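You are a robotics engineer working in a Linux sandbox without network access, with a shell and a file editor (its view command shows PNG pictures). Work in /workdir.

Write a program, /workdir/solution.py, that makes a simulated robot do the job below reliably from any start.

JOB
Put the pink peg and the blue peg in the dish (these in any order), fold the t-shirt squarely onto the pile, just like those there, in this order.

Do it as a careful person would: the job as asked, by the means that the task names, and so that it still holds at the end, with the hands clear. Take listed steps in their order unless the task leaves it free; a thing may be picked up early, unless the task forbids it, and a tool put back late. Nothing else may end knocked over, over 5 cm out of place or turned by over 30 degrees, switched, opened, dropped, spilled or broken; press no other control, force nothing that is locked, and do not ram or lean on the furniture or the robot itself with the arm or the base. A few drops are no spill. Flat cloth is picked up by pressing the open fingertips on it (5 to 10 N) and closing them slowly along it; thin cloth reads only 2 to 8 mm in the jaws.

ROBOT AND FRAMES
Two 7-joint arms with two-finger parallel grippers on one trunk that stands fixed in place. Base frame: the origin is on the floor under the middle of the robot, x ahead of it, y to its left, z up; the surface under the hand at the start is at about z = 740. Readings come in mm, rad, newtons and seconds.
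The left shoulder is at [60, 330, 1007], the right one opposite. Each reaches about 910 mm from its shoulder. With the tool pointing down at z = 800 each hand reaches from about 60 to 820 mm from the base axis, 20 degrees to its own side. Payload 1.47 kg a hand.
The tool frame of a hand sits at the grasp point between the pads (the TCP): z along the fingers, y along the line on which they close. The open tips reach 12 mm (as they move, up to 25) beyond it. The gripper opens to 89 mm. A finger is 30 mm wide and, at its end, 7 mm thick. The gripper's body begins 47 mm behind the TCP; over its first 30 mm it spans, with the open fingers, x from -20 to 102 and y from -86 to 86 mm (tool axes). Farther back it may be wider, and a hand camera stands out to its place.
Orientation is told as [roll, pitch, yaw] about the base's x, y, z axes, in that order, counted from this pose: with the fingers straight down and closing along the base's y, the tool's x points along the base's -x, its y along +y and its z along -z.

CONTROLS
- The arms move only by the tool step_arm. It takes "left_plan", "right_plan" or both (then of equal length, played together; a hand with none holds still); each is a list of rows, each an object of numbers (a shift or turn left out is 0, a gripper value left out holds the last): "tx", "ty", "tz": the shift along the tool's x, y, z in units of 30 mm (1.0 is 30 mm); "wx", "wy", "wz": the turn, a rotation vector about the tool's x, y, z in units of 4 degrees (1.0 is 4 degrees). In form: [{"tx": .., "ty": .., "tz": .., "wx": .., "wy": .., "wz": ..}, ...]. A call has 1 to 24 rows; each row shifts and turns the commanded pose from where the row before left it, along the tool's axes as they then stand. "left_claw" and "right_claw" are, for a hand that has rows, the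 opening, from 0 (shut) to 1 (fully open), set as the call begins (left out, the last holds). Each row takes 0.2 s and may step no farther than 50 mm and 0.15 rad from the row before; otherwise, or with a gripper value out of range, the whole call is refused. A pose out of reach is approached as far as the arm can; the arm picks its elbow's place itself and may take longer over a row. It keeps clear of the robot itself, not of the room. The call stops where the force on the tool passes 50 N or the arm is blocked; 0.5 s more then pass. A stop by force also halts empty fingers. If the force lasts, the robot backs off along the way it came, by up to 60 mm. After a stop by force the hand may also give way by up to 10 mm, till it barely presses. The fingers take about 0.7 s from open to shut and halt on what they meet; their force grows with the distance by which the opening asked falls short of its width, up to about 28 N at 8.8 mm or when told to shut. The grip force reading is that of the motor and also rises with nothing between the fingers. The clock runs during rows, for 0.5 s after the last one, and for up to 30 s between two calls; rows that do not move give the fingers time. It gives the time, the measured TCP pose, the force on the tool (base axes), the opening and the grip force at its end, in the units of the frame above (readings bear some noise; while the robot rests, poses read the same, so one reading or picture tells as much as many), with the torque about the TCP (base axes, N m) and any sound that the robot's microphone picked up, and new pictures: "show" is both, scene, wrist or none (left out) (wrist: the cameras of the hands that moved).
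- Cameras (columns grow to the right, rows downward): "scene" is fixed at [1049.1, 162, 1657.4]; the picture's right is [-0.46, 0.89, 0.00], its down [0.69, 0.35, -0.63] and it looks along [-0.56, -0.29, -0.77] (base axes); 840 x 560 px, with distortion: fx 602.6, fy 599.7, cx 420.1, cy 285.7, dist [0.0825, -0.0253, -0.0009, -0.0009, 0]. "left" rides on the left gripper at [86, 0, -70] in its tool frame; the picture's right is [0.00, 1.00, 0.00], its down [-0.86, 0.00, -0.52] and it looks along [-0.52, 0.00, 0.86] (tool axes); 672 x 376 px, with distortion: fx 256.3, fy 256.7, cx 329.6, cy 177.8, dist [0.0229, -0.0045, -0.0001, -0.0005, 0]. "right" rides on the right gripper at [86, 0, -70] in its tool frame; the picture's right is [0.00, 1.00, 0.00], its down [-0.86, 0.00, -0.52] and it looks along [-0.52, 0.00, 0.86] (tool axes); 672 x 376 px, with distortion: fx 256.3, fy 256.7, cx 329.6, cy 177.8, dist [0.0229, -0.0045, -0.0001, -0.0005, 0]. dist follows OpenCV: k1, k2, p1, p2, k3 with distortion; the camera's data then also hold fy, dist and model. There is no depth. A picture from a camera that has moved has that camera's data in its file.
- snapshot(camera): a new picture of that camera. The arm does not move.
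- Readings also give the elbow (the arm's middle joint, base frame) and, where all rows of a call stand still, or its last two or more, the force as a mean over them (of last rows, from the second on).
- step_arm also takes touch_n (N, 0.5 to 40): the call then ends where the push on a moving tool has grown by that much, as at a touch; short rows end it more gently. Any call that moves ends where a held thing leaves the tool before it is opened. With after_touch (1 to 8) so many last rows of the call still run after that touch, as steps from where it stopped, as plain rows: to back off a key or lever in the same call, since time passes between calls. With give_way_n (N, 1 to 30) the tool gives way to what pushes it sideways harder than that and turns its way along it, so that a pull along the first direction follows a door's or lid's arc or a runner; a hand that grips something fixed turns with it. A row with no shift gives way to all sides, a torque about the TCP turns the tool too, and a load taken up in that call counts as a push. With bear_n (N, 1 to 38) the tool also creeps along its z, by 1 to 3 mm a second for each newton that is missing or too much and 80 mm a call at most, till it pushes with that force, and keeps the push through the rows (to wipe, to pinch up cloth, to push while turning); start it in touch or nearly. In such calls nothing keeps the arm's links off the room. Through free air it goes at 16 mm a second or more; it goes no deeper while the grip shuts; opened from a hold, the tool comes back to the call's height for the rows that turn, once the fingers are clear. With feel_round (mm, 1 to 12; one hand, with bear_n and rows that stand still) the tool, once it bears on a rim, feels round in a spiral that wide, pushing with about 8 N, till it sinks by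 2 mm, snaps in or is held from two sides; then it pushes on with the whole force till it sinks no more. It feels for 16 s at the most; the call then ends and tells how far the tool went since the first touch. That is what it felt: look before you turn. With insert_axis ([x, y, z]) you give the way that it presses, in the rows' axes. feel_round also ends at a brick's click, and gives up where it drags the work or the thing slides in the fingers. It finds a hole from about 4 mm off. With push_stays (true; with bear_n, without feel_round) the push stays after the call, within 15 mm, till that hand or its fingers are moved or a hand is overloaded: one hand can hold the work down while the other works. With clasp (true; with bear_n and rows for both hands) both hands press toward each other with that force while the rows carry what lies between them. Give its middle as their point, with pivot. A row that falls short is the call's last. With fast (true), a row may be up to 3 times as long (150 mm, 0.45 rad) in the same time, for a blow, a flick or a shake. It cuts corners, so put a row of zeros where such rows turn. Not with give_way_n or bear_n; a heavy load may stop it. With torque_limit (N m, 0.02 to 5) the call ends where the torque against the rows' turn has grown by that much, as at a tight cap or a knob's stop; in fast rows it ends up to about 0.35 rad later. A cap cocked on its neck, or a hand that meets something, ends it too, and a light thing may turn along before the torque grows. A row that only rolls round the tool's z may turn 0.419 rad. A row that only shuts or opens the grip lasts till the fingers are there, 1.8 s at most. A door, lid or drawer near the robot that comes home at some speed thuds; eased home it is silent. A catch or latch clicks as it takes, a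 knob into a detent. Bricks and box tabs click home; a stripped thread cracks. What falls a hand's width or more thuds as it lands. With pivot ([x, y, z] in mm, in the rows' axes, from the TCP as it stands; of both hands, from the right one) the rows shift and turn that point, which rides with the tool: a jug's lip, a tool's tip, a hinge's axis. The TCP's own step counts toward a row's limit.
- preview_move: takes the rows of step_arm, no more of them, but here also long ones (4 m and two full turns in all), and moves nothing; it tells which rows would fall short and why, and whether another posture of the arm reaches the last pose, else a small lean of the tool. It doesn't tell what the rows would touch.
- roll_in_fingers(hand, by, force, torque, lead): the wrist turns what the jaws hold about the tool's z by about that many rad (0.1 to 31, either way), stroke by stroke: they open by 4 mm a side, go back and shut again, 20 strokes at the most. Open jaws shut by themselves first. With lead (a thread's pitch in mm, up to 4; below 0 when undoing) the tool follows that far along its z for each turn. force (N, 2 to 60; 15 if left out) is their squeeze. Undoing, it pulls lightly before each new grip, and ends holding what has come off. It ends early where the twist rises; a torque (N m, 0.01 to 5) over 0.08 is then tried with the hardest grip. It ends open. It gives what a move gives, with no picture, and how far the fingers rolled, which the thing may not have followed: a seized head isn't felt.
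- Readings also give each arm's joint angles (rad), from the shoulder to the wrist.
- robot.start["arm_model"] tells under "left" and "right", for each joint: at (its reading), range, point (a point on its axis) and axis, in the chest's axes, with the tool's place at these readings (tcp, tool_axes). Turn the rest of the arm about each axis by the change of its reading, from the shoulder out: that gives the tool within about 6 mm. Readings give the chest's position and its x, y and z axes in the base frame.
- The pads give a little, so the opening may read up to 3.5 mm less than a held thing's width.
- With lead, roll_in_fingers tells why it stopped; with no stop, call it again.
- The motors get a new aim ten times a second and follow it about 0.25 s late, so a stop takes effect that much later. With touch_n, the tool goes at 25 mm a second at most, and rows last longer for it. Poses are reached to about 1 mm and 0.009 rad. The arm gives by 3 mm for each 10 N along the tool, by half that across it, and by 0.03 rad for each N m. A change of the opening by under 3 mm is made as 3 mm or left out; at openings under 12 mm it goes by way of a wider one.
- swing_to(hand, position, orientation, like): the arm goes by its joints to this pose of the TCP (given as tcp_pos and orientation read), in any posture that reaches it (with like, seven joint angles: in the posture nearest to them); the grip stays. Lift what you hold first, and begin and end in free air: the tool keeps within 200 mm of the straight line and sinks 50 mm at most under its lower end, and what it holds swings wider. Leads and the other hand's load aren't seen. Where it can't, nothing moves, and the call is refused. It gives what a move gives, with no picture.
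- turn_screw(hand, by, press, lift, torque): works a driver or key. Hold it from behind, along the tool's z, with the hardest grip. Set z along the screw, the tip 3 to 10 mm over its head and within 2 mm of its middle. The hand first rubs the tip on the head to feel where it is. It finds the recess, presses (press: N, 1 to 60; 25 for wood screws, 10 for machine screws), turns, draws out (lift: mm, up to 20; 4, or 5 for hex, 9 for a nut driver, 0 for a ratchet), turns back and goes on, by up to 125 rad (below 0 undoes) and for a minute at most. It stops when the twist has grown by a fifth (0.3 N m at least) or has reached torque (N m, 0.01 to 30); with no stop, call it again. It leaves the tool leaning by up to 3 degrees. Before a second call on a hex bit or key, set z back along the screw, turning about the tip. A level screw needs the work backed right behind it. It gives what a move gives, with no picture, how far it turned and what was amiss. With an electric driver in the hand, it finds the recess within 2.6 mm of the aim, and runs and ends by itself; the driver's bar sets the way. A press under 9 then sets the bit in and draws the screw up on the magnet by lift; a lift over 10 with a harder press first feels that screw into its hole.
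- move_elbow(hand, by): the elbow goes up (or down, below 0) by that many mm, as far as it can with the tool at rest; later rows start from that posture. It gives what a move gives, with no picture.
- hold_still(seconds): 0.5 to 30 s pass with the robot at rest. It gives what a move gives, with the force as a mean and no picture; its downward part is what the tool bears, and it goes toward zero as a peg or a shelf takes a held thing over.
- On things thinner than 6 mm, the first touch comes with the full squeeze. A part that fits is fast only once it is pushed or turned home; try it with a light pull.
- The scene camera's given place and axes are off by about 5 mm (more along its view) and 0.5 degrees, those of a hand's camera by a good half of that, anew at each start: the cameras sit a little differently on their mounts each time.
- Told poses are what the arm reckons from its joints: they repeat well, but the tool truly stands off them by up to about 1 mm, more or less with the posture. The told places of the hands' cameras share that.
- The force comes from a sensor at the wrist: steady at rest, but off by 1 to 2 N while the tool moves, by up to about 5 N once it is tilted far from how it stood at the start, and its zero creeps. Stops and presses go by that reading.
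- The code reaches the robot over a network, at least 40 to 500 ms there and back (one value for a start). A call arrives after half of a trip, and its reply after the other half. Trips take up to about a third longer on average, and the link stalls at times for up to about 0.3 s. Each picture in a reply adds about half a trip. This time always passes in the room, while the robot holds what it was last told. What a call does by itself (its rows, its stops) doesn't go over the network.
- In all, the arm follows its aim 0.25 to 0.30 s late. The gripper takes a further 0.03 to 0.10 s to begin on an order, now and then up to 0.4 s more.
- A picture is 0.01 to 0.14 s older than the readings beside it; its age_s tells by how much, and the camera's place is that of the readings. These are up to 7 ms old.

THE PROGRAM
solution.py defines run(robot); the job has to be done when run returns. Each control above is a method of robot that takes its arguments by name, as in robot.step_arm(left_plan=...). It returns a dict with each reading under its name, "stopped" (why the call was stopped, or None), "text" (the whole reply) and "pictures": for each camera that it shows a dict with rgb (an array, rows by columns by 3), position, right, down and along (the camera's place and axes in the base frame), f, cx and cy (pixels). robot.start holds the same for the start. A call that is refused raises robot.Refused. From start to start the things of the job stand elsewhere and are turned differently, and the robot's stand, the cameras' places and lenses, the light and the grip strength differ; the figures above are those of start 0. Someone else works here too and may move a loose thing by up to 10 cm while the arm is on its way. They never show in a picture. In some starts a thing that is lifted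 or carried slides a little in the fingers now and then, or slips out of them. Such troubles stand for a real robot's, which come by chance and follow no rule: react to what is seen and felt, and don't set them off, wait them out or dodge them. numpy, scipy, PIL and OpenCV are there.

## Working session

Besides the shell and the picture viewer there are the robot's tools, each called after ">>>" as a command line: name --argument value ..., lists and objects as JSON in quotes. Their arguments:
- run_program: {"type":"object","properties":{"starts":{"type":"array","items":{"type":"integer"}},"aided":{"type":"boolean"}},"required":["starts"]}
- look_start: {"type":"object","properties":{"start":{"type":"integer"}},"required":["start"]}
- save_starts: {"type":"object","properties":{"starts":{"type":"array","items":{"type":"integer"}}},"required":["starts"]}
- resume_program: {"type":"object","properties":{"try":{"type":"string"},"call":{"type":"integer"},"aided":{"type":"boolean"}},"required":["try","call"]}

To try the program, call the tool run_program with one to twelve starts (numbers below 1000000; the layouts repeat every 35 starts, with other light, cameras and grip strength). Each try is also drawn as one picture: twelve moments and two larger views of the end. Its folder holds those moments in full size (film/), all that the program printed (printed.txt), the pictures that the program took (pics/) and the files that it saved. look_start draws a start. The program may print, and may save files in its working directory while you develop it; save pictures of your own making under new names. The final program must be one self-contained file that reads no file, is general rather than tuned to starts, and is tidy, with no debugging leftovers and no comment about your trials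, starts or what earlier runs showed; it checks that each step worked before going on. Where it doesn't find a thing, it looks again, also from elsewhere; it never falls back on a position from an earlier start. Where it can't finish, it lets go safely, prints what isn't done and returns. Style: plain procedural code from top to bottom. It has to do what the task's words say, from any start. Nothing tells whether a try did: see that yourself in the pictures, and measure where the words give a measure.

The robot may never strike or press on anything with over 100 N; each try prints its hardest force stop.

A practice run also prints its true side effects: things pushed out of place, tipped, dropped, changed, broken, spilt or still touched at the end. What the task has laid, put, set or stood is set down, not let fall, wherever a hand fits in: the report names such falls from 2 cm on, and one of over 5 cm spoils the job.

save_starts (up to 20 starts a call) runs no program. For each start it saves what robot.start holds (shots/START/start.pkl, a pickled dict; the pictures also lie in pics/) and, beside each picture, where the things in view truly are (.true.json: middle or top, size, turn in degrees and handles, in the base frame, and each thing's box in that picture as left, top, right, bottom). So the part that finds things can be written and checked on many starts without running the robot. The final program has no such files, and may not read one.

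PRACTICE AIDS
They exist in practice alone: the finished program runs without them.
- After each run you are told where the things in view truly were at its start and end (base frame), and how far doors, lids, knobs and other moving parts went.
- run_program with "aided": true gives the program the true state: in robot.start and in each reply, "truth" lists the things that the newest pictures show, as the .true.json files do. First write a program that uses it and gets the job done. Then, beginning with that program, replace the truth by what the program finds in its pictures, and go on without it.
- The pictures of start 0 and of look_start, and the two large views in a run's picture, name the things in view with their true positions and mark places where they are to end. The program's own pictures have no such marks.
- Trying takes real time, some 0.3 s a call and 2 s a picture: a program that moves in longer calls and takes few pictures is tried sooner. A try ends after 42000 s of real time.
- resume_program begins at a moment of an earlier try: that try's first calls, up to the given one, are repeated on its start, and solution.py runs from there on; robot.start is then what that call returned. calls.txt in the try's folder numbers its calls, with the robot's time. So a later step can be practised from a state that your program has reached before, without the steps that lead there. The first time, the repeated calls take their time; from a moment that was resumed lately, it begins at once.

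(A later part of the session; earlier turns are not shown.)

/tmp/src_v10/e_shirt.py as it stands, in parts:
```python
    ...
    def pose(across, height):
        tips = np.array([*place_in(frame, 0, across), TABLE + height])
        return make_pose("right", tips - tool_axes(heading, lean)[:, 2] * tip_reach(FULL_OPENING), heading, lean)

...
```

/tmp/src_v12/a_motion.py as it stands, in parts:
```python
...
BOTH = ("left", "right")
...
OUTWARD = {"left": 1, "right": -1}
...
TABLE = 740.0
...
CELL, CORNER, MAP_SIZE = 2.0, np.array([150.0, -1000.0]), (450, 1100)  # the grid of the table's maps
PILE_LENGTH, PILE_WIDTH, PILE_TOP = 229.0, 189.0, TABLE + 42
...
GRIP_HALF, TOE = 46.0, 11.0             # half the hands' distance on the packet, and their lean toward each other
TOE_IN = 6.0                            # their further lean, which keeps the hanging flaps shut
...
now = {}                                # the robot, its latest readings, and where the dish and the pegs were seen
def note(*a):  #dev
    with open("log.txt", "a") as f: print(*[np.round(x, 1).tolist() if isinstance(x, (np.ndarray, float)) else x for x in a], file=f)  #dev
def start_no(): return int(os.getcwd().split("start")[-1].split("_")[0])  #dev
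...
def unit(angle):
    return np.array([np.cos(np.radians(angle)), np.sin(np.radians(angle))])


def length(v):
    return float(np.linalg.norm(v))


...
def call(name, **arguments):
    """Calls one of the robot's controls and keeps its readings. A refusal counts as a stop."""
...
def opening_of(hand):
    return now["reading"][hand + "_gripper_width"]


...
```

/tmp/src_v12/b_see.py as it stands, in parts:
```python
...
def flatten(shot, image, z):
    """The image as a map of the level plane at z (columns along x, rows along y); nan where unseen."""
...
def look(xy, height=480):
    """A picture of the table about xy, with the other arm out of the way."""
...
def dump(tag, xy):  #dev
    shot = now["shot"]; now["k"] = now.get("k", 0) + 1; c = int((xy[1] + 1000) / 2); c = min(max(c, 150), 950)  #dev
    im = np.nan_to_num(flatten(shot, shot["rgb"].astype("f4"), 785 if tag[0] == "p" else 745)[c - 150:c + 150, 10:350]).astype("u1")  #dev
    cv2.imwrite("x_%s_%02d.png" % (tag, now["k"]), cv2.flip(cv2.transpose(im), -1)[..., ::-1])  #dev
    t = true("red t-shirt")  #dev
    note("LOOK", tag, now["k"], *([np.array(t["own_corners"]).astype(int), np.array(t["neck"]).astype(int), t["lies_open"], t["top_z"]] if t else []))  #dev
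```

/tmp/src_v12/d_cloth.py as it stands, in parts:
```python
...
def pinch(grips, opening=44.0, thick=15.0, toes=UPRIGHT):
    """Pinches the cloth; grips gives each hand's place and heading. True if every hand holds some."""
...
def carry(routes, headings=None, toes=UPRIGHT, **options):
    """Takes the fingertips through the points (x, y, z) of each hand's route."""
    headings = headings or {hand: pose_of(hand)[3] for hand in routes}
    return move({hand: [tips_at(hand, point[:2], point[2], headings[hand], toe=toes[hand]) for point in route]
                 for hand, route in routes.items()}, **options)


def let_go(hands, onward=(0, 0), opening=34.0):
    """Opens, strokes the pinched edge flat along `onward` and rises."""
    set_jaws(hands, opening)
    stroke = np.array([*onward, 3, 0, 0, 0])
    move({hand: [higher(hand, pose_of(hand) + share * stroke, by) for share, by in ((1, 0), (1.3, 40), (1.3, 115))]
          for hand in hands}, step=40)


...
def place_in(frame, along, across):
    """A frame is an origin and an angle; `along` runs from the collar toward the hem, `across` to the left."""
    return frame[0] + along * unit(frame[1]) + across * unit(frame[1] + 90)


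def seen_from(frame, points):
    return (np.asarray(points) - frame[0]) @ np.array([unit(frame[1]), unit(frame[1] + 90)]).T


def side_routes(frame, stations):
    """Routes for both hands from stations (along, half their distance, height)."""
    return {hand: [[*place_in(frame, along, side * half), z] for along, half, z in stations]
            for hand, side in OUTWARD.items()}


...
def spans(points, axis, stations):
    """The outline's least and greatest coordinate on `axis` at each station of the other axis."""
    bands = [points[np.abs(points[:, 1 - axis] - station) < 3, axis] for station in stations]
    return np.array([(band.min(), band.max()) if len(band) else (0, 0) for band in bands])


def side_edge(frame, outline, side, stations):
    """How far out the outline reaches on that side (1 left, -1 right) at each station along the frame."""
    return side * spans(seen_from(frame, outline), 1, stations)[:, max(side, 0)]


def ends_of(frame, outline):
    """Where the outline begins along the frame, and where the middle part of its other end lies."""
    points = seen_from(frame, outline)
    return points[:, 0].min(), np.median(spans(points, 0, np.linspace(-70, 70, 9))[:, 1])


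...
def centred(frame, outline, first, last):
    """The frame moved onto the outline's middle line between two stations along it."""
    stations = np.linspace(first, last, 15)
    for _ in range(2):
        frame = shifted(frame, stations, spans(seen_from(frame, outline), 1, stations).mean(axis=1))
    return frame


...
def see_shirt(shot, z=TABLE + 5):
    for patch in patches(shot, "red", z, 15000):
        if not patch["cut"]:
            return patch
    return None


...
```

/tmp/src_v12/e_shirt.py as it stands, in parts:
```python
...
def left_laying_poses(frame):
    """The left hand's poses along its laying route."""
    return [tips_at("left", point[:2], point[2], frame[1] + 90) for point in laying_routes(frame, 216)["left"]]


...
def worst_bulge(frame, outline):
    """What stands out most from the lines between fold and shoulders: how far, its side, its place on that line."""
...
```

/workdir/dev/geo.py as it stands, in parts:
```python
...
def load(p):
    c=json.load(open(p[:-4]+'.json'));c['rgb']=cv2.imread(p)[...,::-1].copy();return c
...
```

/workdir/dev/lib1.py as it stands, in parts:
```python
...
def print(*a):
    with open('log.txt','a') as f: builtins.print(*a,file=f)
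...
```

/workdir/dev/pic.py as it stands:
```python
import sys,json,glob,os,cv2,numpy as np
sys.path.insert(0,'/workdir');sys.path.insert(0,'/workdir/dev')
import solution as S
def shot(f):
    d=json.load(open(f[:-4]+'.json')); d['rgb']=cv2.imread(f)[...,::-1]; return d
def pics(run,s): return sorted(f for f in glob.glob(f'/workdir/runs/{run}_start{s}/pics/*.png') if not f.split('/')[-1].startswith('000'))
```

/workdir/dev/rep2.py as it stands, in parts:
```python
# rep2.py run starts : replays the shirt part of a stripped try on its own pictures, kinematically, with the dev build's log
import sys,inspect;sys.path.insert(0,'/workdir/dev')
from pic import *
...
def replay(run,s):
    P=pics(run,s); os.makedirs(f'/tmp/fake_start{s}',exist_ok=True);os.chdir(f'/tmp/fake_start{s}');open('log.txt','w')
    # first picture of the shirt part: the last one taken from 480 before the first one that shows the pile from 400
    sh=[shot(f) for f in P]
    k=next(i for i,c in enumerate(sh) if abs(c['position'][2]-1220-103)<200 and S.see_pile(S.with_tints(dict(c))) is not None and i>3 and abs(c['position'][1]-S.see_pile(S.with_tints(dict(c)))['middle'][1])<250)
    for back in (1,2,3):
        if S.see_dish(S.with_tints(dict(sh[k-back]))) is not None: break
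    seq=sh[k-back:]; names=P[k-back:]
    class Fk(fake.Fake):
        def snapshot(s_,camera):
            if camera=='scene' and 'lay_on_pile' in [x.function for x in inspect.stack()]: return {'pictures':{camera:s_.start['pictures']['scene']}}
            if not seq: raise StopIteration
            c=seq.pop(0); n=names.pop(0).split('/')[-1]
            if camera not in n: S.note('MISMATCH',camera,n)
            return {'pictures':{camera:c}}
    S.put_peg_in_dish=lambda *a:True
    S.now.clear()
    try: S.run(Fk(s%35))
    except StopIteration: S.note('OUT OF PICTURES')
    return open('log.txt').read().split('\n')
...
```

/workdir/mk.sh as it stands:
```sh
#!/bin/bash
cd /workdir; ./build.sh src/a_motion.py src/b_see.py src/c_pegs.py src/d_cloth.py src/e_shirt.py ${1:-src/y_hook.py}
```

```bash
cd /workdir && diff <(grep -v '#dev$' runs/020_start1089/solution.py) runs/032_start1376/solution.py | grep -v '^[<>] *$' | head -230; grep -n "#dev" runs/020_start1089/solution.py | sed -n '/hang\|V()\|W()/p'
```

```text
12,14c12
< TABLE = 740.0
< SHOULDER = {"left": np.array([60.0, 330.0, 1007.0]), "right": np.array([60.0, -330.0, 1007.0])}
< OUTWARD = {"left": 1, "right": -1}
---
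> BOTH = ("left", "right")
15a14,17
> OUTWARD = {"left": 1, "right": -1}
> UPRIGHT = {"left": 0.0, "right": 0.0}
> SHOULDER = {"left": np.array([60.0, 330.0, 1007.0]), "right": np.array([60.0, -330.0, 1007.0])}
> UPPER_ARM, FOREARM, WRIST_REACH = 297.7, 351.2, 624.0
17,18d18
< UPPER_ARM, FOREARM = 297.7, 351.2
< WRIST_REACH = 624.0
20,21d19
< CLEAR = TABLE + 165
< BOTH = ("left", "right")
23,24c21,22
< PEG_GRIPS = [(35, 3), (35, 3), (26, 5), (26, 8), (35, 3)]  # opening and push; narrow ones fit beside the other peg
< PACKET_GRIPS = [(44, 3.6), (52, 3.6), (52, 0.8)]  # opening, and the least reading that counts as all layers
---
> TABLE = 740.0
> CLEAR = TABLE + 165                     # a hand passes over everything on the table at this height
25a24,26
> CELL, CORNER, MAP_SIZE = 2.0, np.array([150.0, -1000.0]), (450, 1100)  # the grid of the table's maps
> PILE_LENGTH, PILE_WIDTH, PILE_TOP = 229.0, 189.0, TABLE + 42
28d28
< PILE_LENGTH, PILE_WIDTH, PILE_TOP = 229.0, 189.0, TABLE + 42
33d32
< UPRIGHT = {"left": 0.0, "right": 0.0}
35c34,37
< now = {}
---
> PEG_GRIPS = [(35, 3), (35, 3), (26, 5), (26, 8), (35, 3)]  # opening and push; narrow ones fit beside the other peg
> PACKET_GRIPS = [(44, 3.6), (52, 3.6), (52, 0.8)]           # opening, and the least thickness to be held
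> now = {}                                # the robot, its latest readings, and where the dish and the pegs were seen
55a58,62
> def corner_angle(a, b, opposite):
>     """A triangle's angle between its sides a and b, in rad."""
>     return np.arccos((a ** 2 + b ** 2 - opposite ** 2) / (2 * a * b))
70a78
>     """Calls one of the robot's controls and keeps its readings. A refusal counts as a stop."""
139,140c147,148
<     shoulder = np.arctan2(out, up) - 0.177 - np.arccos((UPPER_ARM ** 2 + span ** 2 - FOREARM ** 2) / (2 * UPPER_ARM * span))
<     elbow = 3.542 - np.arccos((UPPER_ARM ** 2 + FOREARM ** 2 - span ** 2) / (2 * UPPER_ARM * FOREARM))
---
>     shoulder = np.arctan2(out, up) - 0.177 - corner_angle(UPPER_ARM, span, FOREARM)
>     elbow = 3.542 - corner_angle(UPPER_ARM, FOREARM, span)
146a155
>     """How far the fingertips stand out beyond the TCP."""
179c188
<     """Takes the hands through their poses together, in rows of at most `step`."""
---
>     """Takes the hands through their poses together, in rows of at most `step`. True if they arrive."""
184,185c193
<             stations[hand][0][2] -= 0.3 * force_on(hand)[2]
<     turn_step = 22 if options.get("fast") else 7.8
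---
>             stations[hand][0][2] -= 0.3 * force_on(hand)[2]  # rows begin at the aim, which lies below a pressing hand
188c196
<         count = max(max(length(leg[:3]) / step, (abs(leg[3]) + length(leg[4:])) / turn_step) for leg in legs)
---
>         count = max(max(length(leg[:3]) / step, (abs(leg[3]) + length(leg[4:])) / 7.8) for leg in legs)
214,215c222,223
< def lift(hands, by, **options):
<     return move({hand: higher(hand, pose_of(hand), by) for hand in hands}, **options)
---
> def lift(hands, by):
>     move({hand: higher(hand, pose_of(hand), by) for hand in hands})
218,221c226,228
< def feel_down(hand, lowest, push=3.0):
<     """Lowers the hand till it touches, at most to the pose `lowest`. True if it touched."""
<     move({hand: lowest}, step=5, touch_n=push)
<     return bool(now["reading"]["stopped"])
---
> def feel_down(hand, lowest, force=3.0):
>     """Lowers the hand till it touches, at most to the pose `lowest`."""
>     move({hand: lowest}, step=5, touch_n=force)
249a257
>     """Takes a hand out to its own side, away from the other hand and its camera's view."""
256,264d263
< CELL = 2.0
< CORNER = np.array([150.0, -1000.0])
< MAP_SIZE = (450, 1100)
< def to_cells(points):
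<     return (np.asarray(points, float) - CORNER) / CELL
283,286d281
<     return with_tints(shot)
< def with_tints(shot):
316a312
>     """Maps of where the plane at z has that colour, and of where it is out of sight."""
423c419,420
< def pick_peg(hand, peg, colour, opening, push):
---
> def pick_peg(hand, peg, colour, opening, force):
>     """True if the hand ends with the peg lifted."""
432c429
<     feel_down(hand, raised(grasp, -4), push)
---
>     feel_down(hand, raised(grasp, -4), force)
488c485,486
<                 back = tips_at(hand, peg["middle"], TABLE, jaw_heading(hand, peg["middle"], peg["axis"] + 90), 16, level=True)
---
>                 heading = jaw_heading(hand, peg["middle"], peg["axis"] + 90)
>                 back = tips_at(hand, peg["middle"], TABLE, heading, 16, level=True)
657c655
<     origins = origins[(origins[:, 1] - pile["middle"][1]) * (dish["middle"][1] - pile["middle"][1]) > 0]
---
>     beyond_pile = (origins[:, 1] - pile["middle"][1]) * (dish["middle"][1] - pile["middle"][1]) <= 0
664c662
<         cost = 0.1 * angle ** 2 + 0.001 * origins[:, 1] ** 2 + 0.01 * (origins[:, 0] - 450) ** 2
---
>         cost = 1e7 * beyond_pile + 0.1 * angle ** 2 + 0.001 * origins[:, 1] ** 2 + 0.01 * (origins[:, 0] - 450) ** 2
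678,680c676,679
<     hands = [(along, 240, 25) for along in (-135, -95, -55)]
<     ends = [(-215, 60, 20), (-185, 150, 20), (-95, 235, 40), (-35, 195, 25), (225, 30, 22), (225, 95, 22), (215, 160, 50)]
<     return (choose_frame(pile, dish, body + hands + [(150, 160, 45)], [(150, 140, 725), (290, 230, 790), (-100, 230, 725)]),
---
>     hands = [(along, 240, 25) for along in (-135, -95, -55)] + [(150, 160, 45)]
>     ends = [(-215, 60, 20), (-185, 150, 20), (-95, 235, 40), (-35, 195, 25),
>             (225, 30, 22), (225, 95, 22), (215, 160, 50)]
>     return (choose_frame(pile, dish, body + hands, [(150, 140, 725), (290, 230, 790), (-100, 230, 725)]),
682a682
715,716c715,717
<     sleeves = dict(zip(BOTH, far_corners(outline)))
<     if pinch({hand: corner_grip(hand, outline, sleeve, INSET + 4 * (hand == "right")) for hand, sleeve in sleeves.items()}, 36):
---
>     grips = {hand: corner_grip(hand, outline, sleeve, inset)
>              for hand, sleeve, inset in zip(BOTH, far_corners(outline), (INSET, INSET + 4))}
>     if pinch(grips, 36):
725,726c726,727
<         carry(side_routes(frame, [(along, half, TABLE + height)
<                                   for along, height in ((290, 370), (240, 290), (-25, 80), (-100, 12))]), side_headings(frame))
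---
>         laying = [(along, half, TABLE + height) for along, height in ((290, 370), (240, 290), (-25, 80), (-100, 12))]
>         carry(side_routes(frame, laying), side_headings(frame))
756c757
<         legs = lambda frame, stations: side_routes(frame, [(along, half + 2, TABLE + height) for along, height in stations])
---
>         legs = lambda frame, stations: side_routes(frame, [(along, half + 2, TABLE + up) for along, up in stations])
915,917c916,919
< def pile_frame(pile):
<     """The pile's frame; `along` runs away from the robot, toward the collars."""
<     return pile["middle"], wrap(2 * pile["axis"]) / 2
---
> def pile_frame(hint):
>     """The pile's frame, or None; `along` runs away from the robot, toward the collars."""
>     pile = find_pile(hint)
>     return pile and (pile["middle"], wrap(2 * pile["axis"]) / 2)
926a929
>     """The left hand's poses along its laying route."""
937a941,951
> def push(hand, begin, end, z, heading, slant, opening):
>     """Comes down at `begin` and pushes on to `end` with the fingertips at the height z, slanted that way."""
>     way = unit(bearing(end - begin))
>     fingers = tool_axes(heading, slant * way)[:, 2] * tip_reach(opening)
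>     first, last = (make_pose(hand, [*xy, z] - fingers, heading, slant * way) for xy in (begin, end))
>     park(OTHER[hand])
>     if approach(hand, first) and move({hand: raised(first, 35)}, opening=opening):
>         move({hand: [first, last]}, step=8, touch_n=15)
>         move({hand: [pose_of(hand) + [*(-back * way), up, 0, 0, 0] for back, up in ((30, 4), (45, 130))]}, step=30)
941,946d954
<     heading, lean = frame[1] + 90 * side, -side * 20 * unit(frame[1] + 90)
<     def pose(across, height):
<         tips = np.array([*place_in(frame, 0, across), TABLE + height])
<         return make_pose("right", tips - tool_axes(heading, lean)[:, 2] * tip_reach(FULL_OPENING), heading, lean)
948,952c956,957
<     park("left")
<     approach("right", pose(touch + 35 * side, 10))
<     move({"right": pose(touch + 35 * side, 45)}, opening=FULL_OPENING)
<     move({"right": [pose(touch + 35 * side, 10), pose(touch + by, 10)]}, step=8, touch_n=15)
<     move({"right": [pose(touch + by + 30 * side, 14), pose(touch + by + 45 * side, 140)]}, step=30)
---
>     push("right", place_in(frame, 0, touch + 35 * side), place_in(frame, 0, touch + by), TABLE + 10,
>          frame[1] + 90 * side, 20, FULL_OPENING)
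973c978
<     lifting = [(edges.mean() - back, half, TABLE + height) for back, height in ((12, 15), (30, 70), (60, 160), (100, 302))]
---
>     lifting = [(edges.mean() - back, half, TABLE + up) for back, up in ((12, 15), (30, 70), (60, 160), (100, 302))]
986,993c991,1039
< def covers_pile(frame):
<     """True if the packet is seen lying with all four edges close to the pile's."""
<     shirt = see_shirt(look(frame[0], 400), PILE_TOP + 10)
<     if shirt is None:
<         return False
<     points = seen_from(frame, shirt["outline"])
<     edges = np.array([-points.min(axis=0), points.max(axis=0)])
<     return np.abs(edges - [PILE_LENGTH / 2, PILE_WIDTH / 2]).max() < 22
---
> def see_packet(frame):
>     """The shirt as it lies on the pile, or None."""
>     return see_shirt(look(frame[0], 400), PILE_TOP + 10)
> def worst_bulge(frame, outline):
>     """What stands out most from the lines between fold and shoulders: how far, its side, its place on that line."""
>     points, bulges = seen_from(frame, outline), []
>     for side in (1, -1):
>         alongs = points[side * points[:, 1] > 30, 0]
>         stations = np.linspace(alongs.min() + 15, alongs.max() - 26, 40)
>         edge = side_edge(frame, outline, side, stations)
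>         line = np.linspace(np.median(edge[:5]), edge[-1], len(edge))
>         peak = edge - line > (edge - line).max() - 3
>         bulges.append(((edge - line).max(), side, place_in(frame, stations[peak].mean(), side * line[peak].mean())))
>     return max(bulges, key=lambda bulge: bulge[0])
> def tidy_packet(frame):
>     """Tucks in what sticks out at the packet's sides, each place once. True if it then lies squarely on the pile."""
>     tucked = []
>     while True:
>         packet = see_packet(frame)
>         if packet is None:
>             return False
>         points = seen_from(frame, packet["outline"])
>         misfit = np.abs(np.array([-points.min(axis=0), points.max(axis=0)]) - [PILE_LENGTH / 2, PILE_WIDTH / 2]).max()
>         if misfit > 45:
>             return False
>         bulge, side, place = worst_bulge(frame, packet["outline"])
>         if bulge < 13 or len(tucked) == 4 or any(length(place - earlier) < 20 for earlier in tucked):
>             return bulge < 15 and misfit < 25
>         tucked.append(place)
>         out = side * unit(frame[1] + 90)
>         hand = nearer_hand(place + 130 * out)
>         push(hand, place + (bulge + 35) * out, place - 10 * out, PILE_TOP + 6, frame[1], 30, 0)
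> def slide_back(frame, home):
>     """True once the pile, with the packet on it, stands at `home` again."""
>     for slides_left in (3, 2, 1, 0):
>         astray = seen_from(frame, home[0])[1]
>         if astray > -20 or not slides_left:
>             return astray > -40
>         slide_pile(frame, astray)
>         packet = see_packet((place_in(frame, 0, astray), frame[1]))
>         if packet is None:
42:def V(): return start_no() // 35 % 2  #dev
43:def W(): return start_no() // 70 % 2  #dev
1024:        cv2.imwrite("y_hang.png", call("snapshot", camera="scene")["pictures"]["scene"]["rgb"][..., ::-1])  #dev
1048:        if V() and opening == 44: least = 99  #dev
```

```bash
cd /workdir && diff <(grep -v '#dev$' runs/019_start1015/solution.py) <(grep -v '#dev$' runs/020_start1089/solution.py) | grep -v '^[<>] *$' | head -150
```

```text
23a24
> PACKET_GRIPS = [(44, 3.6), (52, 3.6), (52, 0.8)]  # opening, and the least reading that counts as all layers
244,248c245,246
<     """Brings an empty hand to stand above the pose; from farther out where it has to cross in front of the trunk."""
<     above = higher(hand, pose, max(0.0, CLEAR - pose[2]))
<     if OUTWARD[hand] * pose[1] < 50 and pose[0] < 340:
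<         return swing(hand, higher(hand, above + [380 - pose[0], 0, 0, 0, 0, 0], 0)) and move({hand: above})
<     return swing(hand, above)
---
>     """Brings an empty hand to stand above the pose."""
>     return swing(hand, higher(hand, pose, max(0.0, CLEAR - pose[2])))
503,504c501,502
< def holds_cloth(hands):
<     return all(opening_of(hand) > 0.8 for hand in hands)
---
> def holds_cloth(hands, least=0.8):
>     return all(opening_of(hand) > least for hand in hands)
507c505
< def pinch_pose(hand, xy, floor, heading, opening, toe):
---
> def pinch_pose(hand, xy, heading, opening, toe):
509c507
<     poses = {turn: tips_at(hand, xy, floor, heading + turn, opening, True, toe) for turn in range(-40, 41, 10)}
---
>     poses = {turn: tips_at(hand, xy, TABLE, heading + turn, opening, True, toe) for turn in range(-40, 41, 10)}
514c512
< def pinch(grips, opening=44.0, floor=TABLE, thick=15.0, toes=UPRIGHT):
---
> def pinch(grips, opening=44.0, thick=15.0, toes=UPRIGHT):
516c514
<     lowest = {hand: pinch_pose(hand, xy, floor, heading, opening, toes[hand]) for hand, (xy, heading) in grips.items()}
---
>     lowest = {hand: pinch_pose(hand, xy, heading, opening, toes[hand]) for hand, (xy, heading) in grips.items()}
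957,958c955,956
< def lay_on_pile(frame, outline, goal, floor):
<     """Lifts the packet by its fold and lays it on the pile toward the robot, its collar up. True if it was held.
---
> def lay_on_pile(frame, outline, goal, opening, least):
>     """Lifts the packet by its fold and lays it at the goal toward the robot, its collar up.
960,961c958,959
<     On the table the fold is the packet's far end, on the pile its near end. The more the left hand has to
<     lean to reach the pile, the farther out and the more slanted it grips, so that the packet doesn't buckle.
---
>     False, with the packet left on the table, unless both jaws hold at least `least` mm of it.
>     The more the left hand has to lean to reach the goal, the farther out and the more slanted it grips.
963c961
<     near, far = seen_from(frame, outline)[:, 0].min(), seen_from(frame, outline)[:, 0].max()
---
>     near, far = ends_of(frame, outline)
968,981c966,978
<     half, way, points = GRIP_HALF + aside, 1 if floor == TABLE else -1, seen_from(frame, outline)
<     edges = spans(points, 0, [half, -half])[:, max(way, 0)]
<     size = (way * (edges.mean() - points[:, 0])).max() - (0 if floor == TABLE else 16)
<     done = pinch({hand: (place_in(frame, edge - 12 * way, side * half), frame[1] + 90 * side)
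<                   for (hand, side), edge in zip(OUTWARD.items(), edges)},
<                  floor=floor, thick=45, toes={"left": toe, "right": TOE})
<     if done:
<         toes = {"left": toe + TOE_IN, "right": TOE + TOE_IN}
<         lifting = side_routes(frame, [(edges.mean() - way * back, half, z) for back, z in
<                                       ((12, floor + 15), (30, floor + 70), (60, floor + 160), (100, PILE_TOP + 260))])
<         carry({hand: route[1:2] for hand, route in lifting.items()}, toes=toes, step=35)
<         done = holds_cloth(BOTH)
<         carry({hand: route[2:] if done else route[:1] for hand, route in lifting.items()}, toes=toes, step=35)
<     if done:
---
>     half, points = GRIP_HALF + aside, seen_from(frame, outline)
>     edges = spans(points, 0, [half, -half])[:, 1]
>     size = edges.mean() - points[:, 0].min()
>     grips = {hand: (place_in(frame, edge + 10 - opening / 2, side * half), frame[1] + 90 * side)
>              for (hand, side), edge in zip(OUTWARD.items(), edges)}
>     held = pinch(grips, opening, thick=45, toes={"left": toe, "right": TOE}) and holds_cloth(BOTH, least)
>     toes = {"left": toe + TOE_IN, "right": TOE + TOE_IN}
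>     lifting = [(edges.mean() - back, half, TABLE + height) for back, height in ((12, 15), (30, 70), (60, 160), (100, 302))]
>     if held:
>         carry(side_routes(frame, lifting[1:2]), toes=toes, step=35)
>         held = holds_cloth(BOTH)
>         carry(side_routes(frame, lifting[2:] if held else lifting[:1]), toes=toes, step=35)
>     if held:
985,986c982,983
<     let_go(BOTH, -20 * unit(goal[1]) * done, 44)
<     return done
---
>     let_go(BOTH, -20 * unit(goal[1]) * held, 44)
>     return held
989,990c986,987
< def misfit(frame):
<     """The packet's outline on the pile, and by how much its edges (near, far, right, left) stand beyond the pile's."""
---
> def covers_pile(frame):
>     """True if the packet is seen lying with all four edges close to the pile's."""
993c990
<         return None, np.full(4, np.inf)
---
>         return False
995,997c992,993
<     sides = spans(points, 1, np.linspace(-80, 60, 8))
<     ends = np.array([-points[:, 0].min(), points[:, 0].max()]) - PILE_LENGTH / 2
<     return shirt["outline"], np.append(ends, np.median(sides, axis=0) * [-1, 1] - PILE_WIDTH / 2)
---
>     edges = np.array([-points.min(axis=0), points.max(axis=0)])
>     return np.abs(edges - [PILE_LENGTH / 2, PILE_WIDTH / 2]).max() < 22
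1001c997
<     """True once the packet is seen lying squarely on the pile."""
---
>     """True once the packet lies squarely on the pile. A pile out of the left hand's reach is slid nearer and back."""
1005c1001
<     for _ in range(3):
---
>     for opening, least in PACKET_GRIPS:
1010c1006
<         if lay_on_pile(frame, outline, goal, TABLE):
---
>         if lay_on_pile(frame, outline, goal, opening, least):
1014,1018c1010
<             return False
<     outline, beyond = misfit(goal)
<     if outline is not None and (V() or 17 < max(abs(beyond[0] - beyond[1]), abs(beyond[2] - beyond[3])) / 2 < 50):
<         lay_on_pile(goal, outline, goal, PILE_TOP)
<         outline, beyond = misfit(goal)
---
>             break
1022c1014,1015
<     return np.abs(beyond).max() < 25
---
>         goal = place_in(goal, 0, astray), goal[1]
>     return covers_pile(goal)
```

```bash
cd /workdir && ./mk.sh && cat > dev/state.py <<'EOF'
# state.py run starts : saves the arguments of the first lay_on_pile and names the call to resume from
import sys,pickle;sys.path.insert(0,'/workdir/dev')
from rep2 import *
class Stop(Exception): pass
for s in map(int,sys.argv[2:]):
    def grab(*a):
        pickle.dump(a,open(f'/workdir/dev/state_{s}.pkl','wb')); raise Stop
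    S.lay_on_pile=grab
    try: replay(sys.argv[1],s)
    except Stop: pass
    P=pics(sys.argv[1],s); k=[i for i,f in enumerate(P) if np.allclose(shot(f)['position'],S.now['shot']['position']) and (shot(f)['rgb']==S.now['shot']['rgb']).all()][0]
    snaps=[l.split()[0] for l in open(f'/workdir/runs/{sys.argv[1]}_start{s}/calls.txt') if 'snapshot' in l]
    a=pickle.load(open(f'/workdir/dev/state_{s}.pkl','rb'))
    print(s,P[k].split('/')[-1],len(P),len(snaps),'call',snaps[k],a[0],a[2])
EOF
python dev/state.py 032 1376; python dev/state.py 031 1309 1300 1303; python dev/state.py 027 1244 1254
cat > src/z_lay.py <<'EOF'
def shots(tag, cams=("left", "right", "scene")):
    for c in cams:
        cv2.imwrite(f"y_{tag}_{c}.png", call("snapshot", camera=c)["pictures"][c]["rgb"][..., ::-1])

def variant():
    lines = open("/workdir/queue.txt").read().strip().split("\n")
    open("/workdir/queue.txt", "w").write("\n".join(lines[1:]))
    note("VARIANT", lines[0])
    return eval("dict(%s)" % lines[0])

def dev_hook(robot):
    v = variant()
    frame, outline, goal = pickle.load(open("/workdir/dev/state_%d.pkl" % start_no(), "rb"))[:3]
    opening = v.get("open", 44)
    near, far = ends_of(frame, outline)
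    frame = centred(frame, outline, near + 45, far - 35)
    slant = max(length(pose[4:]) for pose in left_laying_poses(goal))
    T = v.get("toe", TOE)
    aside, toe = np.interp(slant, [35, 65], [0, 6]), np.interp(slant, [30, 50], [T, max(T, 20)])
    goal0 = goal
    frame, goal = ((place_in(each, 0, aside), each[1]) for each in (frame, goal))
    half, points = v.get("half", GRIP_HALF) + aside, seen_from(frame, outline)
    edges = spans(points, 0, [half, -half])[:, 1]
    size = edges.mean() - points[:, 0].min()
    grips = {hand: (place_in(frame, edge + v.get("beyond", 10) - opening / 2, side * half), frame[1] + (90 + v.get("yaw0", 0)) * side)
             for (hand, side), edge in zip(OUTWARD.items(), edges)}
    held = pinch(grips, opening, thick=45, toes={"left": toe, "right": T})
    note("HELDW", opening_of("left"), opening_of("right"))
    toes = {"left": toe + v.get("tin", TOE_IN), "right": T + v.get("tin", TOE_IN)}
    heads = lambda f: {hand: f[1] + (90 + v.get("yaw", 0)) * side for hand, side in OUTWARD.items()}
    half += v.get("apart", 0)
    lifting = [(edges.mean() - back, half, TABLE + up) for back, up in v.get("lift", ((12, 15), (30, 70), (60, 160), (100, 302)))]
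    carry(side_routes(frame, lifting[1:2]), heads(frame), toes=toes, step=35)
    carry(side_routes(frame, lifting[2:]), heads(frame), toes=toes, step=35)
    laying = side_routes(goal, [(along - size / 2, half, PILE_TOP + height) for along, height in
                                eval(v.get("route", "((size + 25, 245), (size + 25, 200), (size - 29, 165), (74, 50), (24, 20))"))])
    carry({hand: route[:1] for hand, route in laying.items()}, heads(goal), toes, step=30)
    if v.get("wait"): call("hold_still", seconds=v["wait"])
    if v.get("see"):
        shots("a")
        carry({hand: route[1:3] for hand, route in laying.items()}, heads(goal), toes, step=30)
        shots("b")
        laying = {hand: route[2:] for hand, route in laying.items()}
    carry({hand: route[1:] for hand, route in laying.items()}, heads(goal), toes, step=v.get("step", 30))
    if v.get("see"): shots("c")
    let_go(BOTH, -20 * unit(goal[1]), 44)
    shot = look(goal[0], 400)
    o = see_shirt(shot, PILE_TOP + 10)["outline"]; pts = seen_from(goal0, o); st = np.arange(-95, 86, 20)
    note("RESULT", pts.min(0), pts.max(0), "bulge", *worst_bulge(goal0, o)[:2], "L", side_edge(goal0, o, 1, st).astype(int), "R", side_edge(goal0, o, -1, st).astype(int))
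    al, ac = np.meshgrid(np.arange(150, -150, -1.), np.arange(150, -150, -1.), indexing="ij")
    xy = goal0[0] + al[..., None] * unit(goal0[1]) + ac[..., None] * unit(goal0[1] + 90)
    cells = ((xy - CORNER) / CELL).astype("f4")
    im = cv2.remap(np.nan_to_num(flatten(shot, shot["rgb"].astype("f4"), 792)), cells[..., 0], cells[..., 1], cv2.INTER_CUBIC)
    cv2.imwrite("z.png", np.clip(im, 0, 255).astype("u1")[..., ::-1])
    return True
EOF
cat > dev/lay.py <<'EOF'
import cv2,numpy as np,glob,sys
t=[]
for r in sys.argv[1:]:
    d=glob.glob(f'/workdir/runs/{r}_*')[0]
    L=open(d+'/log.txt').read().split('\n')
    print(r,d[-4:],*[l[:210] for l in L if l.split(' ')[0] in ('VARIANT','HELDW','RESULT','REFUSED') or 'SHORT' in l])
    im=cv2.imread(d+'/z.png'); cv2.putText(im,r,(2,12),0,.45,(0,0,0),1); t.append(im)
while len(t)>6 and len(t)%6: t.append(t[0]*0)
cv2.imwrite('/workdir/viz/a.jpg',np.vstack([np.hstack(t[i:i+6]) for i in range(0,len(t),6)]))
EOF
./mk.sh src/z_lay.py
```

```text
built
1376 201_right.png 33 33 call 168 (array([484.99804195, -14.43779837]), np.float64(-2.353042148631003)) (array([ 327., -396.]), 0.0)
1309 214_right.png 36 36 call 178 (array([ 499.29290201, -198.04856883]), np.float64(13.425188286452443)) (array([ 373.65811157, -448.18243408]), -9.78240966796875)
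1300 204_right.png 32 32 call 170 (array([497.82096743,  35.76853654]), np.float64(-4.692796366282292)) (array([ 400.37744141, -328.03890991]), 3.5763344764709473)
1303 208_left.png 33 33 call 174 (array([500.23968971, 316.88047476]), np.float64(-26.56522674693961)) (array([387.89291382,   7.52459717]), 16.113418579101562)
1244 211_right.png 38 38 call 177 (array([ 496.31462453, -169.62773626]), np.float64(3.7081928740129895)) (array([ 369.20690918, -477.51727295]), 21.801410675048828)
1254 190_left.png 30 30 call 158 (array([494.47206913, 337.94048259]), np.float64(-23.198616109243044)) (array([430.82351685,   8.29412842]), 30.963754653930664)
built
```

```bash
cd /workdir && cat > queue.txt <<'EOF'
see=1
open=44
open=56
tin=14
EOF
```

```text
(no output)
```

>>> resume_program --try "032_start1376" --call 168

```text
start 1376: the program ran to its end; ended at 324 s after 27 calls; force stops 0; side effects: none; picture: runs/043_start1376/film.png
truly, at the start (base frame, mm): pink peg middle [279.0, 207.0, 754.0], turned -103.0 degrees; line dish top [527.0, 271.0, 744.0], turned -80.0 degrees; blue peg middle [348.0, 192.0, 754.0], turned -103.0 degrees; red t-shirt middle [694.0, -474.0, 772.0], its own corners (two of the hem, then the upper outer ends) [[615.0, -484.0, 741.0], [687.0, -471.0, 741.0], [749.0, -570.0, 741.0], [634.0, -401.0, 741.0]], the middle of its top edge [779.0, -492.0, 745.0], 20% lying open; dish middle [527.0, 271.0, 760.0], turned -80.0 degrees; wooden mat middle [314.0, 200.0, 743.0], turned -103.0 degrees; folded yellow t-shirt middle [330.0, -396.0, 771.0], turned -92.0 degrees; folded blue t-shirt middle [340.0, -395.0, 750.0], turned -95.0 degrees
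truly, at the end (base frame, mm): pink peg middle [511.0, 265.0, 752.0], turned -81.0 degrees; line dish top [527.0, 271.0, 744.0], turned -80.0 degrees; blue peg middle [536.0, 270.0, 752.0], turned -81.0 degrees; red t-shirt middle [318.0, -398.0, 797.0], its own corners (two of the hem, then the upper outer ends) [[391.0, -336.0, 787.0], [401.0, -436.0, 788.0], [336.0, -455.0, 801.0], [327.0, -375.0, 793.0]], the middle of its top edge [438.0, -409.0, 783.0], 28% lying open; folded yellow t-shirt middle [330.0, -396.0, 771.0], turned -92.0 degrees; folded blue t-shirt middle [340.0, -395.0, 750.0], turned -95.0 degrees
```

>>> resume_program --try "032_start1376" --call 168

```text
start 1376: the program ran to its end; ended at 320 s after 17 calls; force stops 0; side effects: none; picture: runs/044_start1376/film.png
truly, at the start (base frame, mm): pink peg middle [279.0, 207.0, 754.0], turned -103.0 degrees; line dish top [527.0, 271.0, 744.0], turned -80.0 degrees; blue peg middle [348.0, 192.0, 754.0], turned -103.0 degrees; red t-shirt middle [694.0, -474.0, 772.0], its own corners (two of the hem, then the upper outer ends) [[615.0, -484.0, 741.0], [687.0, -471.0, 741.0], [749.0, -570.0, 741.0], [634.0, -401.0, 741.0]], the middle of its top edge [779.0, -492.0, 745.0], 20% lying open; dish middle [527.0, 271.0, 760.0], turned -80.0 degrees; wooden mat middle [314.0, 200.0, 743.0], turned -103.0 degrees; folded yellow t-shirt middle [330.0, -396.0, 771.0], turned -92.0 degrees; folded blue t-shirt middle [340.0, -395.0, 750.0], turned -95.0 degrees
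truly, at the end (base frame, mm): pink peg middle [511.0, 265.0, 752.0], turned -81.0 degrees; line dish top [527.0, 271.0, 744.0], turned -80.0 degrees; blue peg middle [536.0, 270.0, 752.0], turned -81.0 degrees; red t-shirt middle [320.0, -399.0, 797.0], its own corners (two of the hem, then the upper outer ends) [[395.0, -342.0, 789.0], [400.0, -439.0, 787.0], [334.0, -459.0, 796.0], [327.0, -373.0, 796.0]], the middle of its top edge [437.0, -409.0, 783.0], 28% lying open; folded yellow t-shirt middle [330.0, -396.0, 771.0], turned -92.0 degrees; folded blue t-shirt middle [340.0, -395.0, 750.0], turned -95.0 degrees
```

>>> resume_program --try "032_start1376" --call 168

```text
start 1376: the program ran to its end; ended at 327 s after 17 calls; force stops 0; side effects: none; picture: runs/045_start1376/film.png
truly, at the start (base frame, mm): pink peg middle [279.0, 207.0, 754.0], turned -103.0 degrees; line dish top [527.0, 271.0, 744.0], turned -80.0 degrees; blue peg middle [348.0, 192.0, 754.0], turned -103.0 degrees; red t-shirt middle [694.0, -474.0, 772.0], its own corners (two of the hem, then the upper outer ends) [[615.0, -484.0, 741.0], [687.0, -471.0, 741.0], [749.0, -570.0, 741.0], [634.0, -401.0, 741.0]], the middle of its top edge [779.0, -492.0, 745.0], 20% lying open; dish middle [527.0, 271.0, 760.0], turned -80.0 degrees; wooden mat middle [314.0, 200.0, 743.0], turned -103.0 degrees; folded yellow t-shirt middle [330.0, -396.0, 771.0], turned -92.0 degrees; folded blue t-shirt middle [340.0, -395.0, 750.0], turned -95.0 degrees
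truly, at the end (base frame, mm): pink peg middle [511.0, 265.0, 752.0], turned -81.0 degrees; line dish top [527.0, 271.0, 744.0], turned -80.0 degrees; blue peg middle [536.0, 270.0, 752.0], turned -81.0 degrees; red t-shirt middle [314.0, -396.0, 797.0], its own corners (two of the hem, then the upper outer ends) [[384.0, -362.0, 788.0], [390.0, -414.0, 798.0], [320.0, -453.0, 799.0], [325.0, -363.0, 796.0]], the middle of its top edge [433.0, -407.0, 783.0], 28% lying open; folded yellow t-shirt middle [330.0, -396.0, 771.0], turned -92.0 degrees; folded blue t-shirt middle [340.0, -395.0, 750.0], turned -95.0 degrees
```

>>> resume_program --try "032_start1376" --call 168

```text
start 1376: the program ran to its end; ended at 320 s after 17 calls; force stops 0; side effects: none; picture: runs/046_start1376/film.png
truly, at the start (base frame, mm): pink peg middle [279.0, 207.0, 754.0], turned -103.0 degrees; line dish top [527.0, 271.0, 744.0], turned -80.0 degrees; blue peg middle [348.0, 192.0, 754.0], turned -103.0 degrees; red t-shirt middle [694.0, -474.0, 772.0], its own corners (two of the hem, then the upper outer ends) [[615.0, -484.0, 741.0], [687.0, -471.0, 741.0], [749.0, -570.0, 741.0], [634.0, -401.0, 741.0]], the middle of its top edge [779.0, -492.0, 745.0], 20% lying open; dish middle [527.0, 271.0, 760.0], turned -80.0 degrees; wooden mat middle [314.0, 200.0, 743.0], turned -103.0 degrees; folded yellow t-shirt middle [330.0, -396.0, 771.0], turned -92.0 degrees; folded blue t-shirt middle [340.0, -395.0, 750.0], turned -95.0 degrees
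truly, at the end (base frame, mm): pink peg middle [511.0, 265.0, 752.0], turned -81.0 degrees; line dish top [527.0, 271.0, 744.0], turned -80.0 degrees; blue peg middle [536.0, 270.0, 752.0], turned -81.0 degrees; red t-shirt middle [318.0, -398.0, 797.0], its own corners (two of the hem, then the upper outer ends) [[388.0, -350.0, 786.0], [393.0, -423.0, 789.0], [338.0, -454.0, 795.0], [328.0, -372.0, 793.0]], the middle of its top edge [440.0, -410.0, 783.0], 28% lying open; folded yellow t-shirt middle [330.0, -396.0, 771.0], turned -92.0 degrees; folded blue t-shirt middle [340.0, -395.0, 750.0], turned -95.0 degrees
```

```bash
cd /workdir; rm -f viz/a.jpg viz/b.jpg; python dev/lay.py 043 044 045 046; cat > dev/hangv.py <<'EOF'
import cv2,numpy as np,glob,sys
d=glob.glob(f'/workdir/runs/{sys.argv[1]}_*')[0]; rows=[]
for tag in 'abc':
    t=[cv2.resize(cv2.imread(f'{d}/y_{tag}_{c}.png')[90:,170:490],None,fx=1.2,fy=1.2,interpolation=cv2.INTER_CUBIC) for c in ('left','right')]
    x,y=map(int,sys.argv[2:4]); t.append(cv2.resize(cv2.imread(f'{d}/y_{tag}_scene.png')[y-75:y+75,x-85:x+85],t[0].shape[1::-1],interpolation=cv2.INTER_CUBIC)); rows.append(np.hstack(t))
cv2.imwrite('/workdir/viz/b.jpg',np.vstack(rows))
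EOF
python dev/hangv.py 043 350 180
```

```text
043 1376 VARIANT see=1 HELDW 6.8 6.5 RESULT [-113.0, -96.0] [121.0, 112.0] bulge 31.3 1 L [86, 84, 94, 98, 104, 108, 112, 106, 84, 80] R [90, 92, 92, 92, 92, 92, 94, 94, 96, 96]
044 1376 VARIANT open=44 HELDW 6.5 6.5 RESULT [-111.0, -98.0] [121.0, 104.0] bulge 23.1 1 L [86, 86, 92, 96, 100, 102, 104, 98, 86, 82] R [88, 90, 92, 92, 94, 94, 94, 96, 98, 96]
045 1376 VARIANT open=56 HELDW 8.4 8.7 RESULT [-119.0, -92.0] [119.0, 94.0] bulge 11.9 1 L [90, 84, 88, 92, 94, 94, 94, 92, 86, 82] R [90, 92, 92, 90, 90, 88, 88, 88, 86, 86]
046 1376 VARIANT tin=14 HELDW 6.5 6.5 RESULT [-115.0, -94.0] [123.0, 100.0] bulge 18.9 1 L [88, 84, 90, 92, 94, 96, 100, 96, 86, 80] R [88, 90, 92, 90, 90, 90, 90, 94, 94, 92]
```

View /workdir/viz/a.jpg

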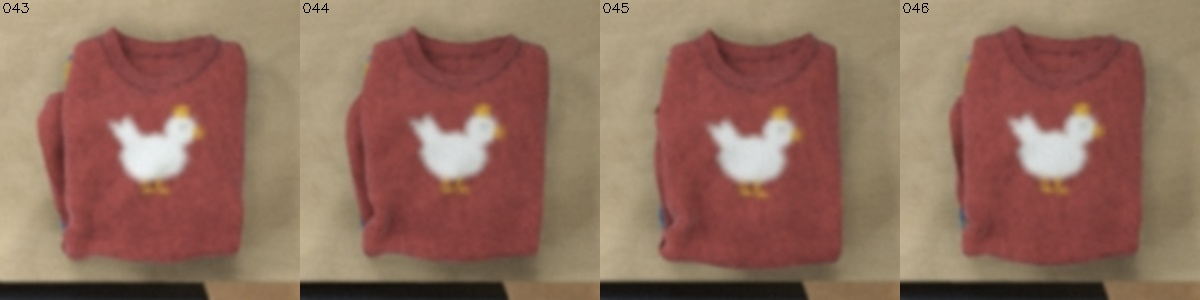

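View /workdir/viz/b.jpg

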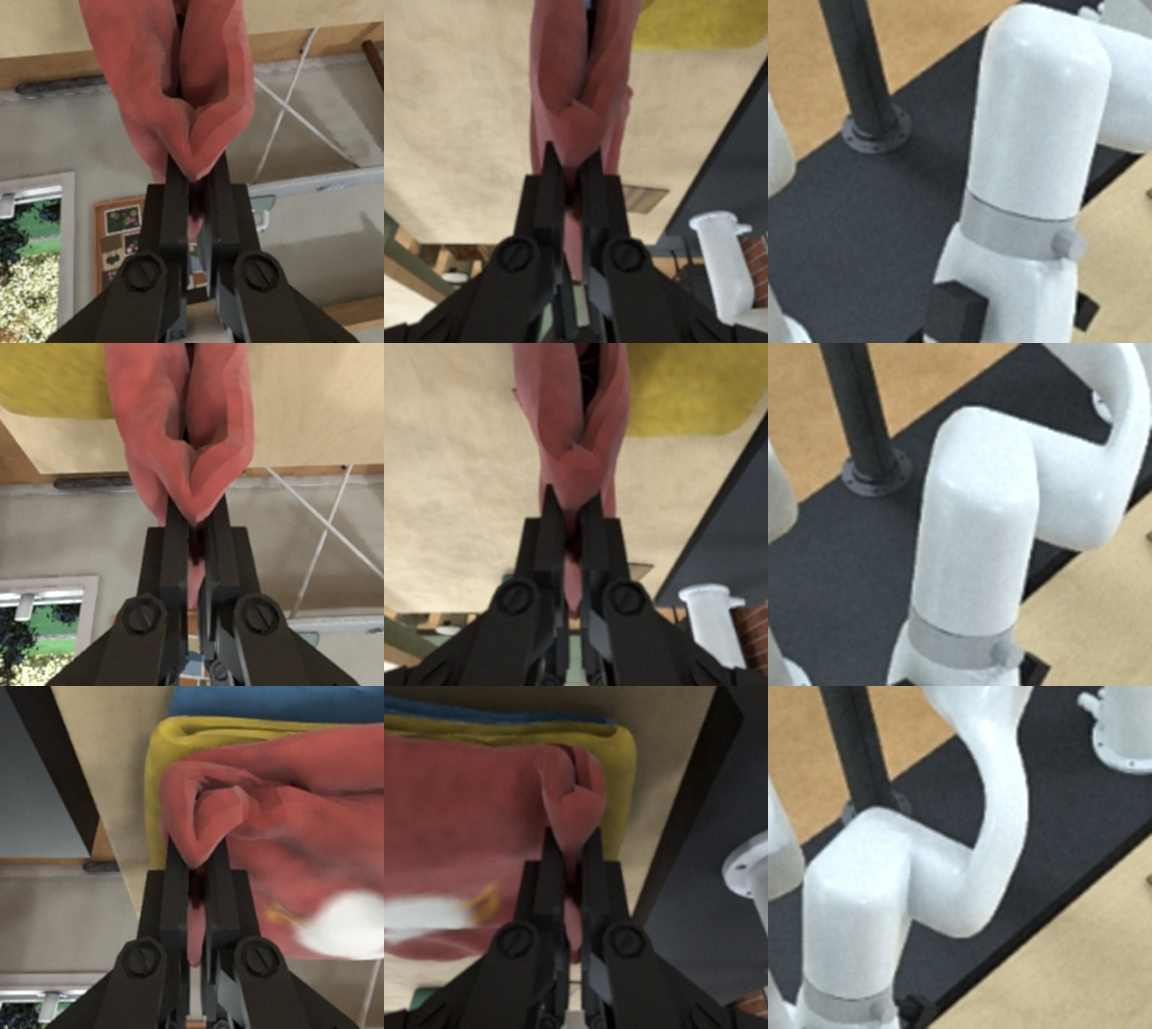

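```bash
cd /workdir && cat > queue.txt <<'EOF'
open=66
open=56,tin=12
open=56,tin=12,step=45
open=44
open=58,tin=10
EOF
```

```text
(no output)
```

>>> resume_program --try "032_start1376" --call 168

```text
start 1376: the program ran to its end; ended at 321 s after 17 calls; force stops 0; side effects: none; picture: runs/047_start1376/film.png
truly, at the start (base frame, mm): pink peg middle [279.0, 207.0, 754.0], turned -103.0 degrees; line dish top [527.0, 271.0, 744.0], turned -80.0 degrees; blue peg middle [348.0, 192.0, 754.0], turned -103.0 degrees; red t-shirt middle [694.0, -474.0, 772.0], its own corners (two of the hem, then the upper outer ends) [[615.0, -484.0, 741.0], [687.0, -471.0, 741.0], [749.0, -570.0, 741.0], [634.0, -401.0, 741.0]], the middle of its top edge [779.0, -492.0, 745.0], 20% lying open; dish middle [527.0, 271.0, 760.0], turned -80.0 degrees; wooden mat middle [314.0, 200.0, 743.0], turned -103.0 degrees; folded yellow t-shirt middle [330.0, -396.0, 771.0], turned -92.0 degrees; folded blue t-shirt middle [340.0, -395.0, 750.0], turned -95.0 degrees
truly, at the end (base frame, mm): pink peg middle [511.0, 265.0, 752.0], turned -81.0 degrees; line dish top [527.0, 271.0, 744.0], turned -80.0 degrees; blue peg middle [536.0, 270.0, 752.0], turned -81.0 degrees; red t-shirt middle [293.0, -396.0, 798.0], its own corners (two of the hem, then the upper outer ends) [[379.0, -355.0, 788.0], [373.0, -412.0, 792.0], [302.0, -446.0, 803.0], [281.0, -376.0, 799.0]], the middle of its top edge [411.0, -392.0, 790.0], 25% lying open; folded yellow t-shirt middle [330.0, -396.0, 771.0], turned -92.0 degrees; folded blue t-shirt middle [340.0, -395.0, 750.0], turned -95.0 degrees
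```

>>> resume_program --try "032_start1376" --call 168

```text
start 1376: the program ran to its end; ended at 324 s after 17 calls; force stops 0; side effects: none; picture: runs/048_start1376/film.png
truly, at the start (base frame, mm): pink peg middle [279.0, 207.0, 754.0], turned -103.0 degrees; line dish top [527.0, 271.0, 744.0], turned -80.0 degrees; blue peg middle [348.0, 192.0, 754.0], turned -103.0 degrees; red t-shirt middle [694.0, -474.0, 772.0], its own corners (two of the hem, then the upper outer ends) [[615.0, -484.0, 741.0], [687.0, -471.0, 741.0], [749.0, -570.0, 741.0], [634.0, -401.0, 741.0]], the middle of its top edge [779.0, -492.0, 745.0], 20% lying open; dish middle [527.0, 271.0, 760.0], turned -80.0 degrees; wooden mat middle [314.0, 200.0, 743.0], turned -103.0 degrees; folded yellow t-shirt middle [330.0, -396.0, 771.0], turned -92.0 degrees; folded blue t-shirt middle [340.0, -395.0, 750.0], turned -95.0 degrees
truly, at the end (base frame, mm): pink peg middle [511.0, 265.0, 752.0], turned -81.0 degrees; line dish top [527.0, 271.0, 744.0], turned -80.0 degrees; blue peg middle [536.0, 270.0, 752.0], turned -81.0 degrees; red t-shirt middle [311.0, -396.0, 798.0], its own corners (two of the hem, then the upper outer ends) [[382.0, -363.0, 789.0], [384.0, -413.0, 787.0], [316.0, -452.0, 801.0], [320.0, -358.0, 796.0]], the middle of its top edge [429.0, -406.0, 783.0], 27% lying open; folded yellow t-shirt middle [330.0, -396.0, 771.0], turned -92.0 degrees; folded blue t-shirt middle [340.0, -395.0, 750.0], turned -95.0 degrees
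```

>>> resume_program --try "032_start1376" --call 168

```text
start 1376: the program ran to its end; ended at 324 s after 17 calls; force stops 0; side effects: none; picture: runs/049_start1376/film.png
truly, at the start (base frame, mm): pink peg middle [279.0, 207.0, 754.0], turned -103.0 degrees; line dish top [527.0, 271.0, 744.0], turned -80.0 degrees; blue peg middle [348.0, 192.0, 754.0], turned -103.0 degrees; red t-shirt middle [694.0, -474.0, 772.0], its own corners (two of the hem, then the upper outer ends) [[615.0, -484.0, 741.0], [687.0, -471.0, 741.0], [749.0, -570.0, 741.0], [634.0, -401.0, 741.0]], the middle of its top edge [779.0, -492.0, 745.0], 20% lying open; dish middle [527.0, 271.0, 760.0], turned -80.0 degrees; wooden mat middle [314.0, 200.0, 743.0], turned -103.0 degrees; folded yellow t-shirt middle [330.0, -396.0, 771.0], turned -92.0 degrees; folded blue t-shirt middle [340.0, -395.0, 750.0], turned -95.0 degrees
truly, at the end (base frame, mm): pink peg middle [511.0, 265.0, 752.0], turned -81.0 degrees; line dish top [527.0, 271.0, 744.0], turned -80.0 degrees; blue peg middle [536.0, 270.0, 752.0], turned -81.0 degrees; red t-shirt middle [312.0, -396.0, 798.0], its own corners (two of the hem, then the upper outer ends) [[395.0, -354.0, 787.0], [381.0, -412.0, 789.0], [320.0, -447.0, 801.0], [314.0, -360.0, 799.0]], the middle of its top edge [433.0, -405.0, 783.0], 28% lying open; folded yellow t-shirt middle [330.0, -396.0, 771.0], turned -92.0 degrees; folded blue t-shirt middle [340.0, -395.0, 750.0], turned -95.0 degrees
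```

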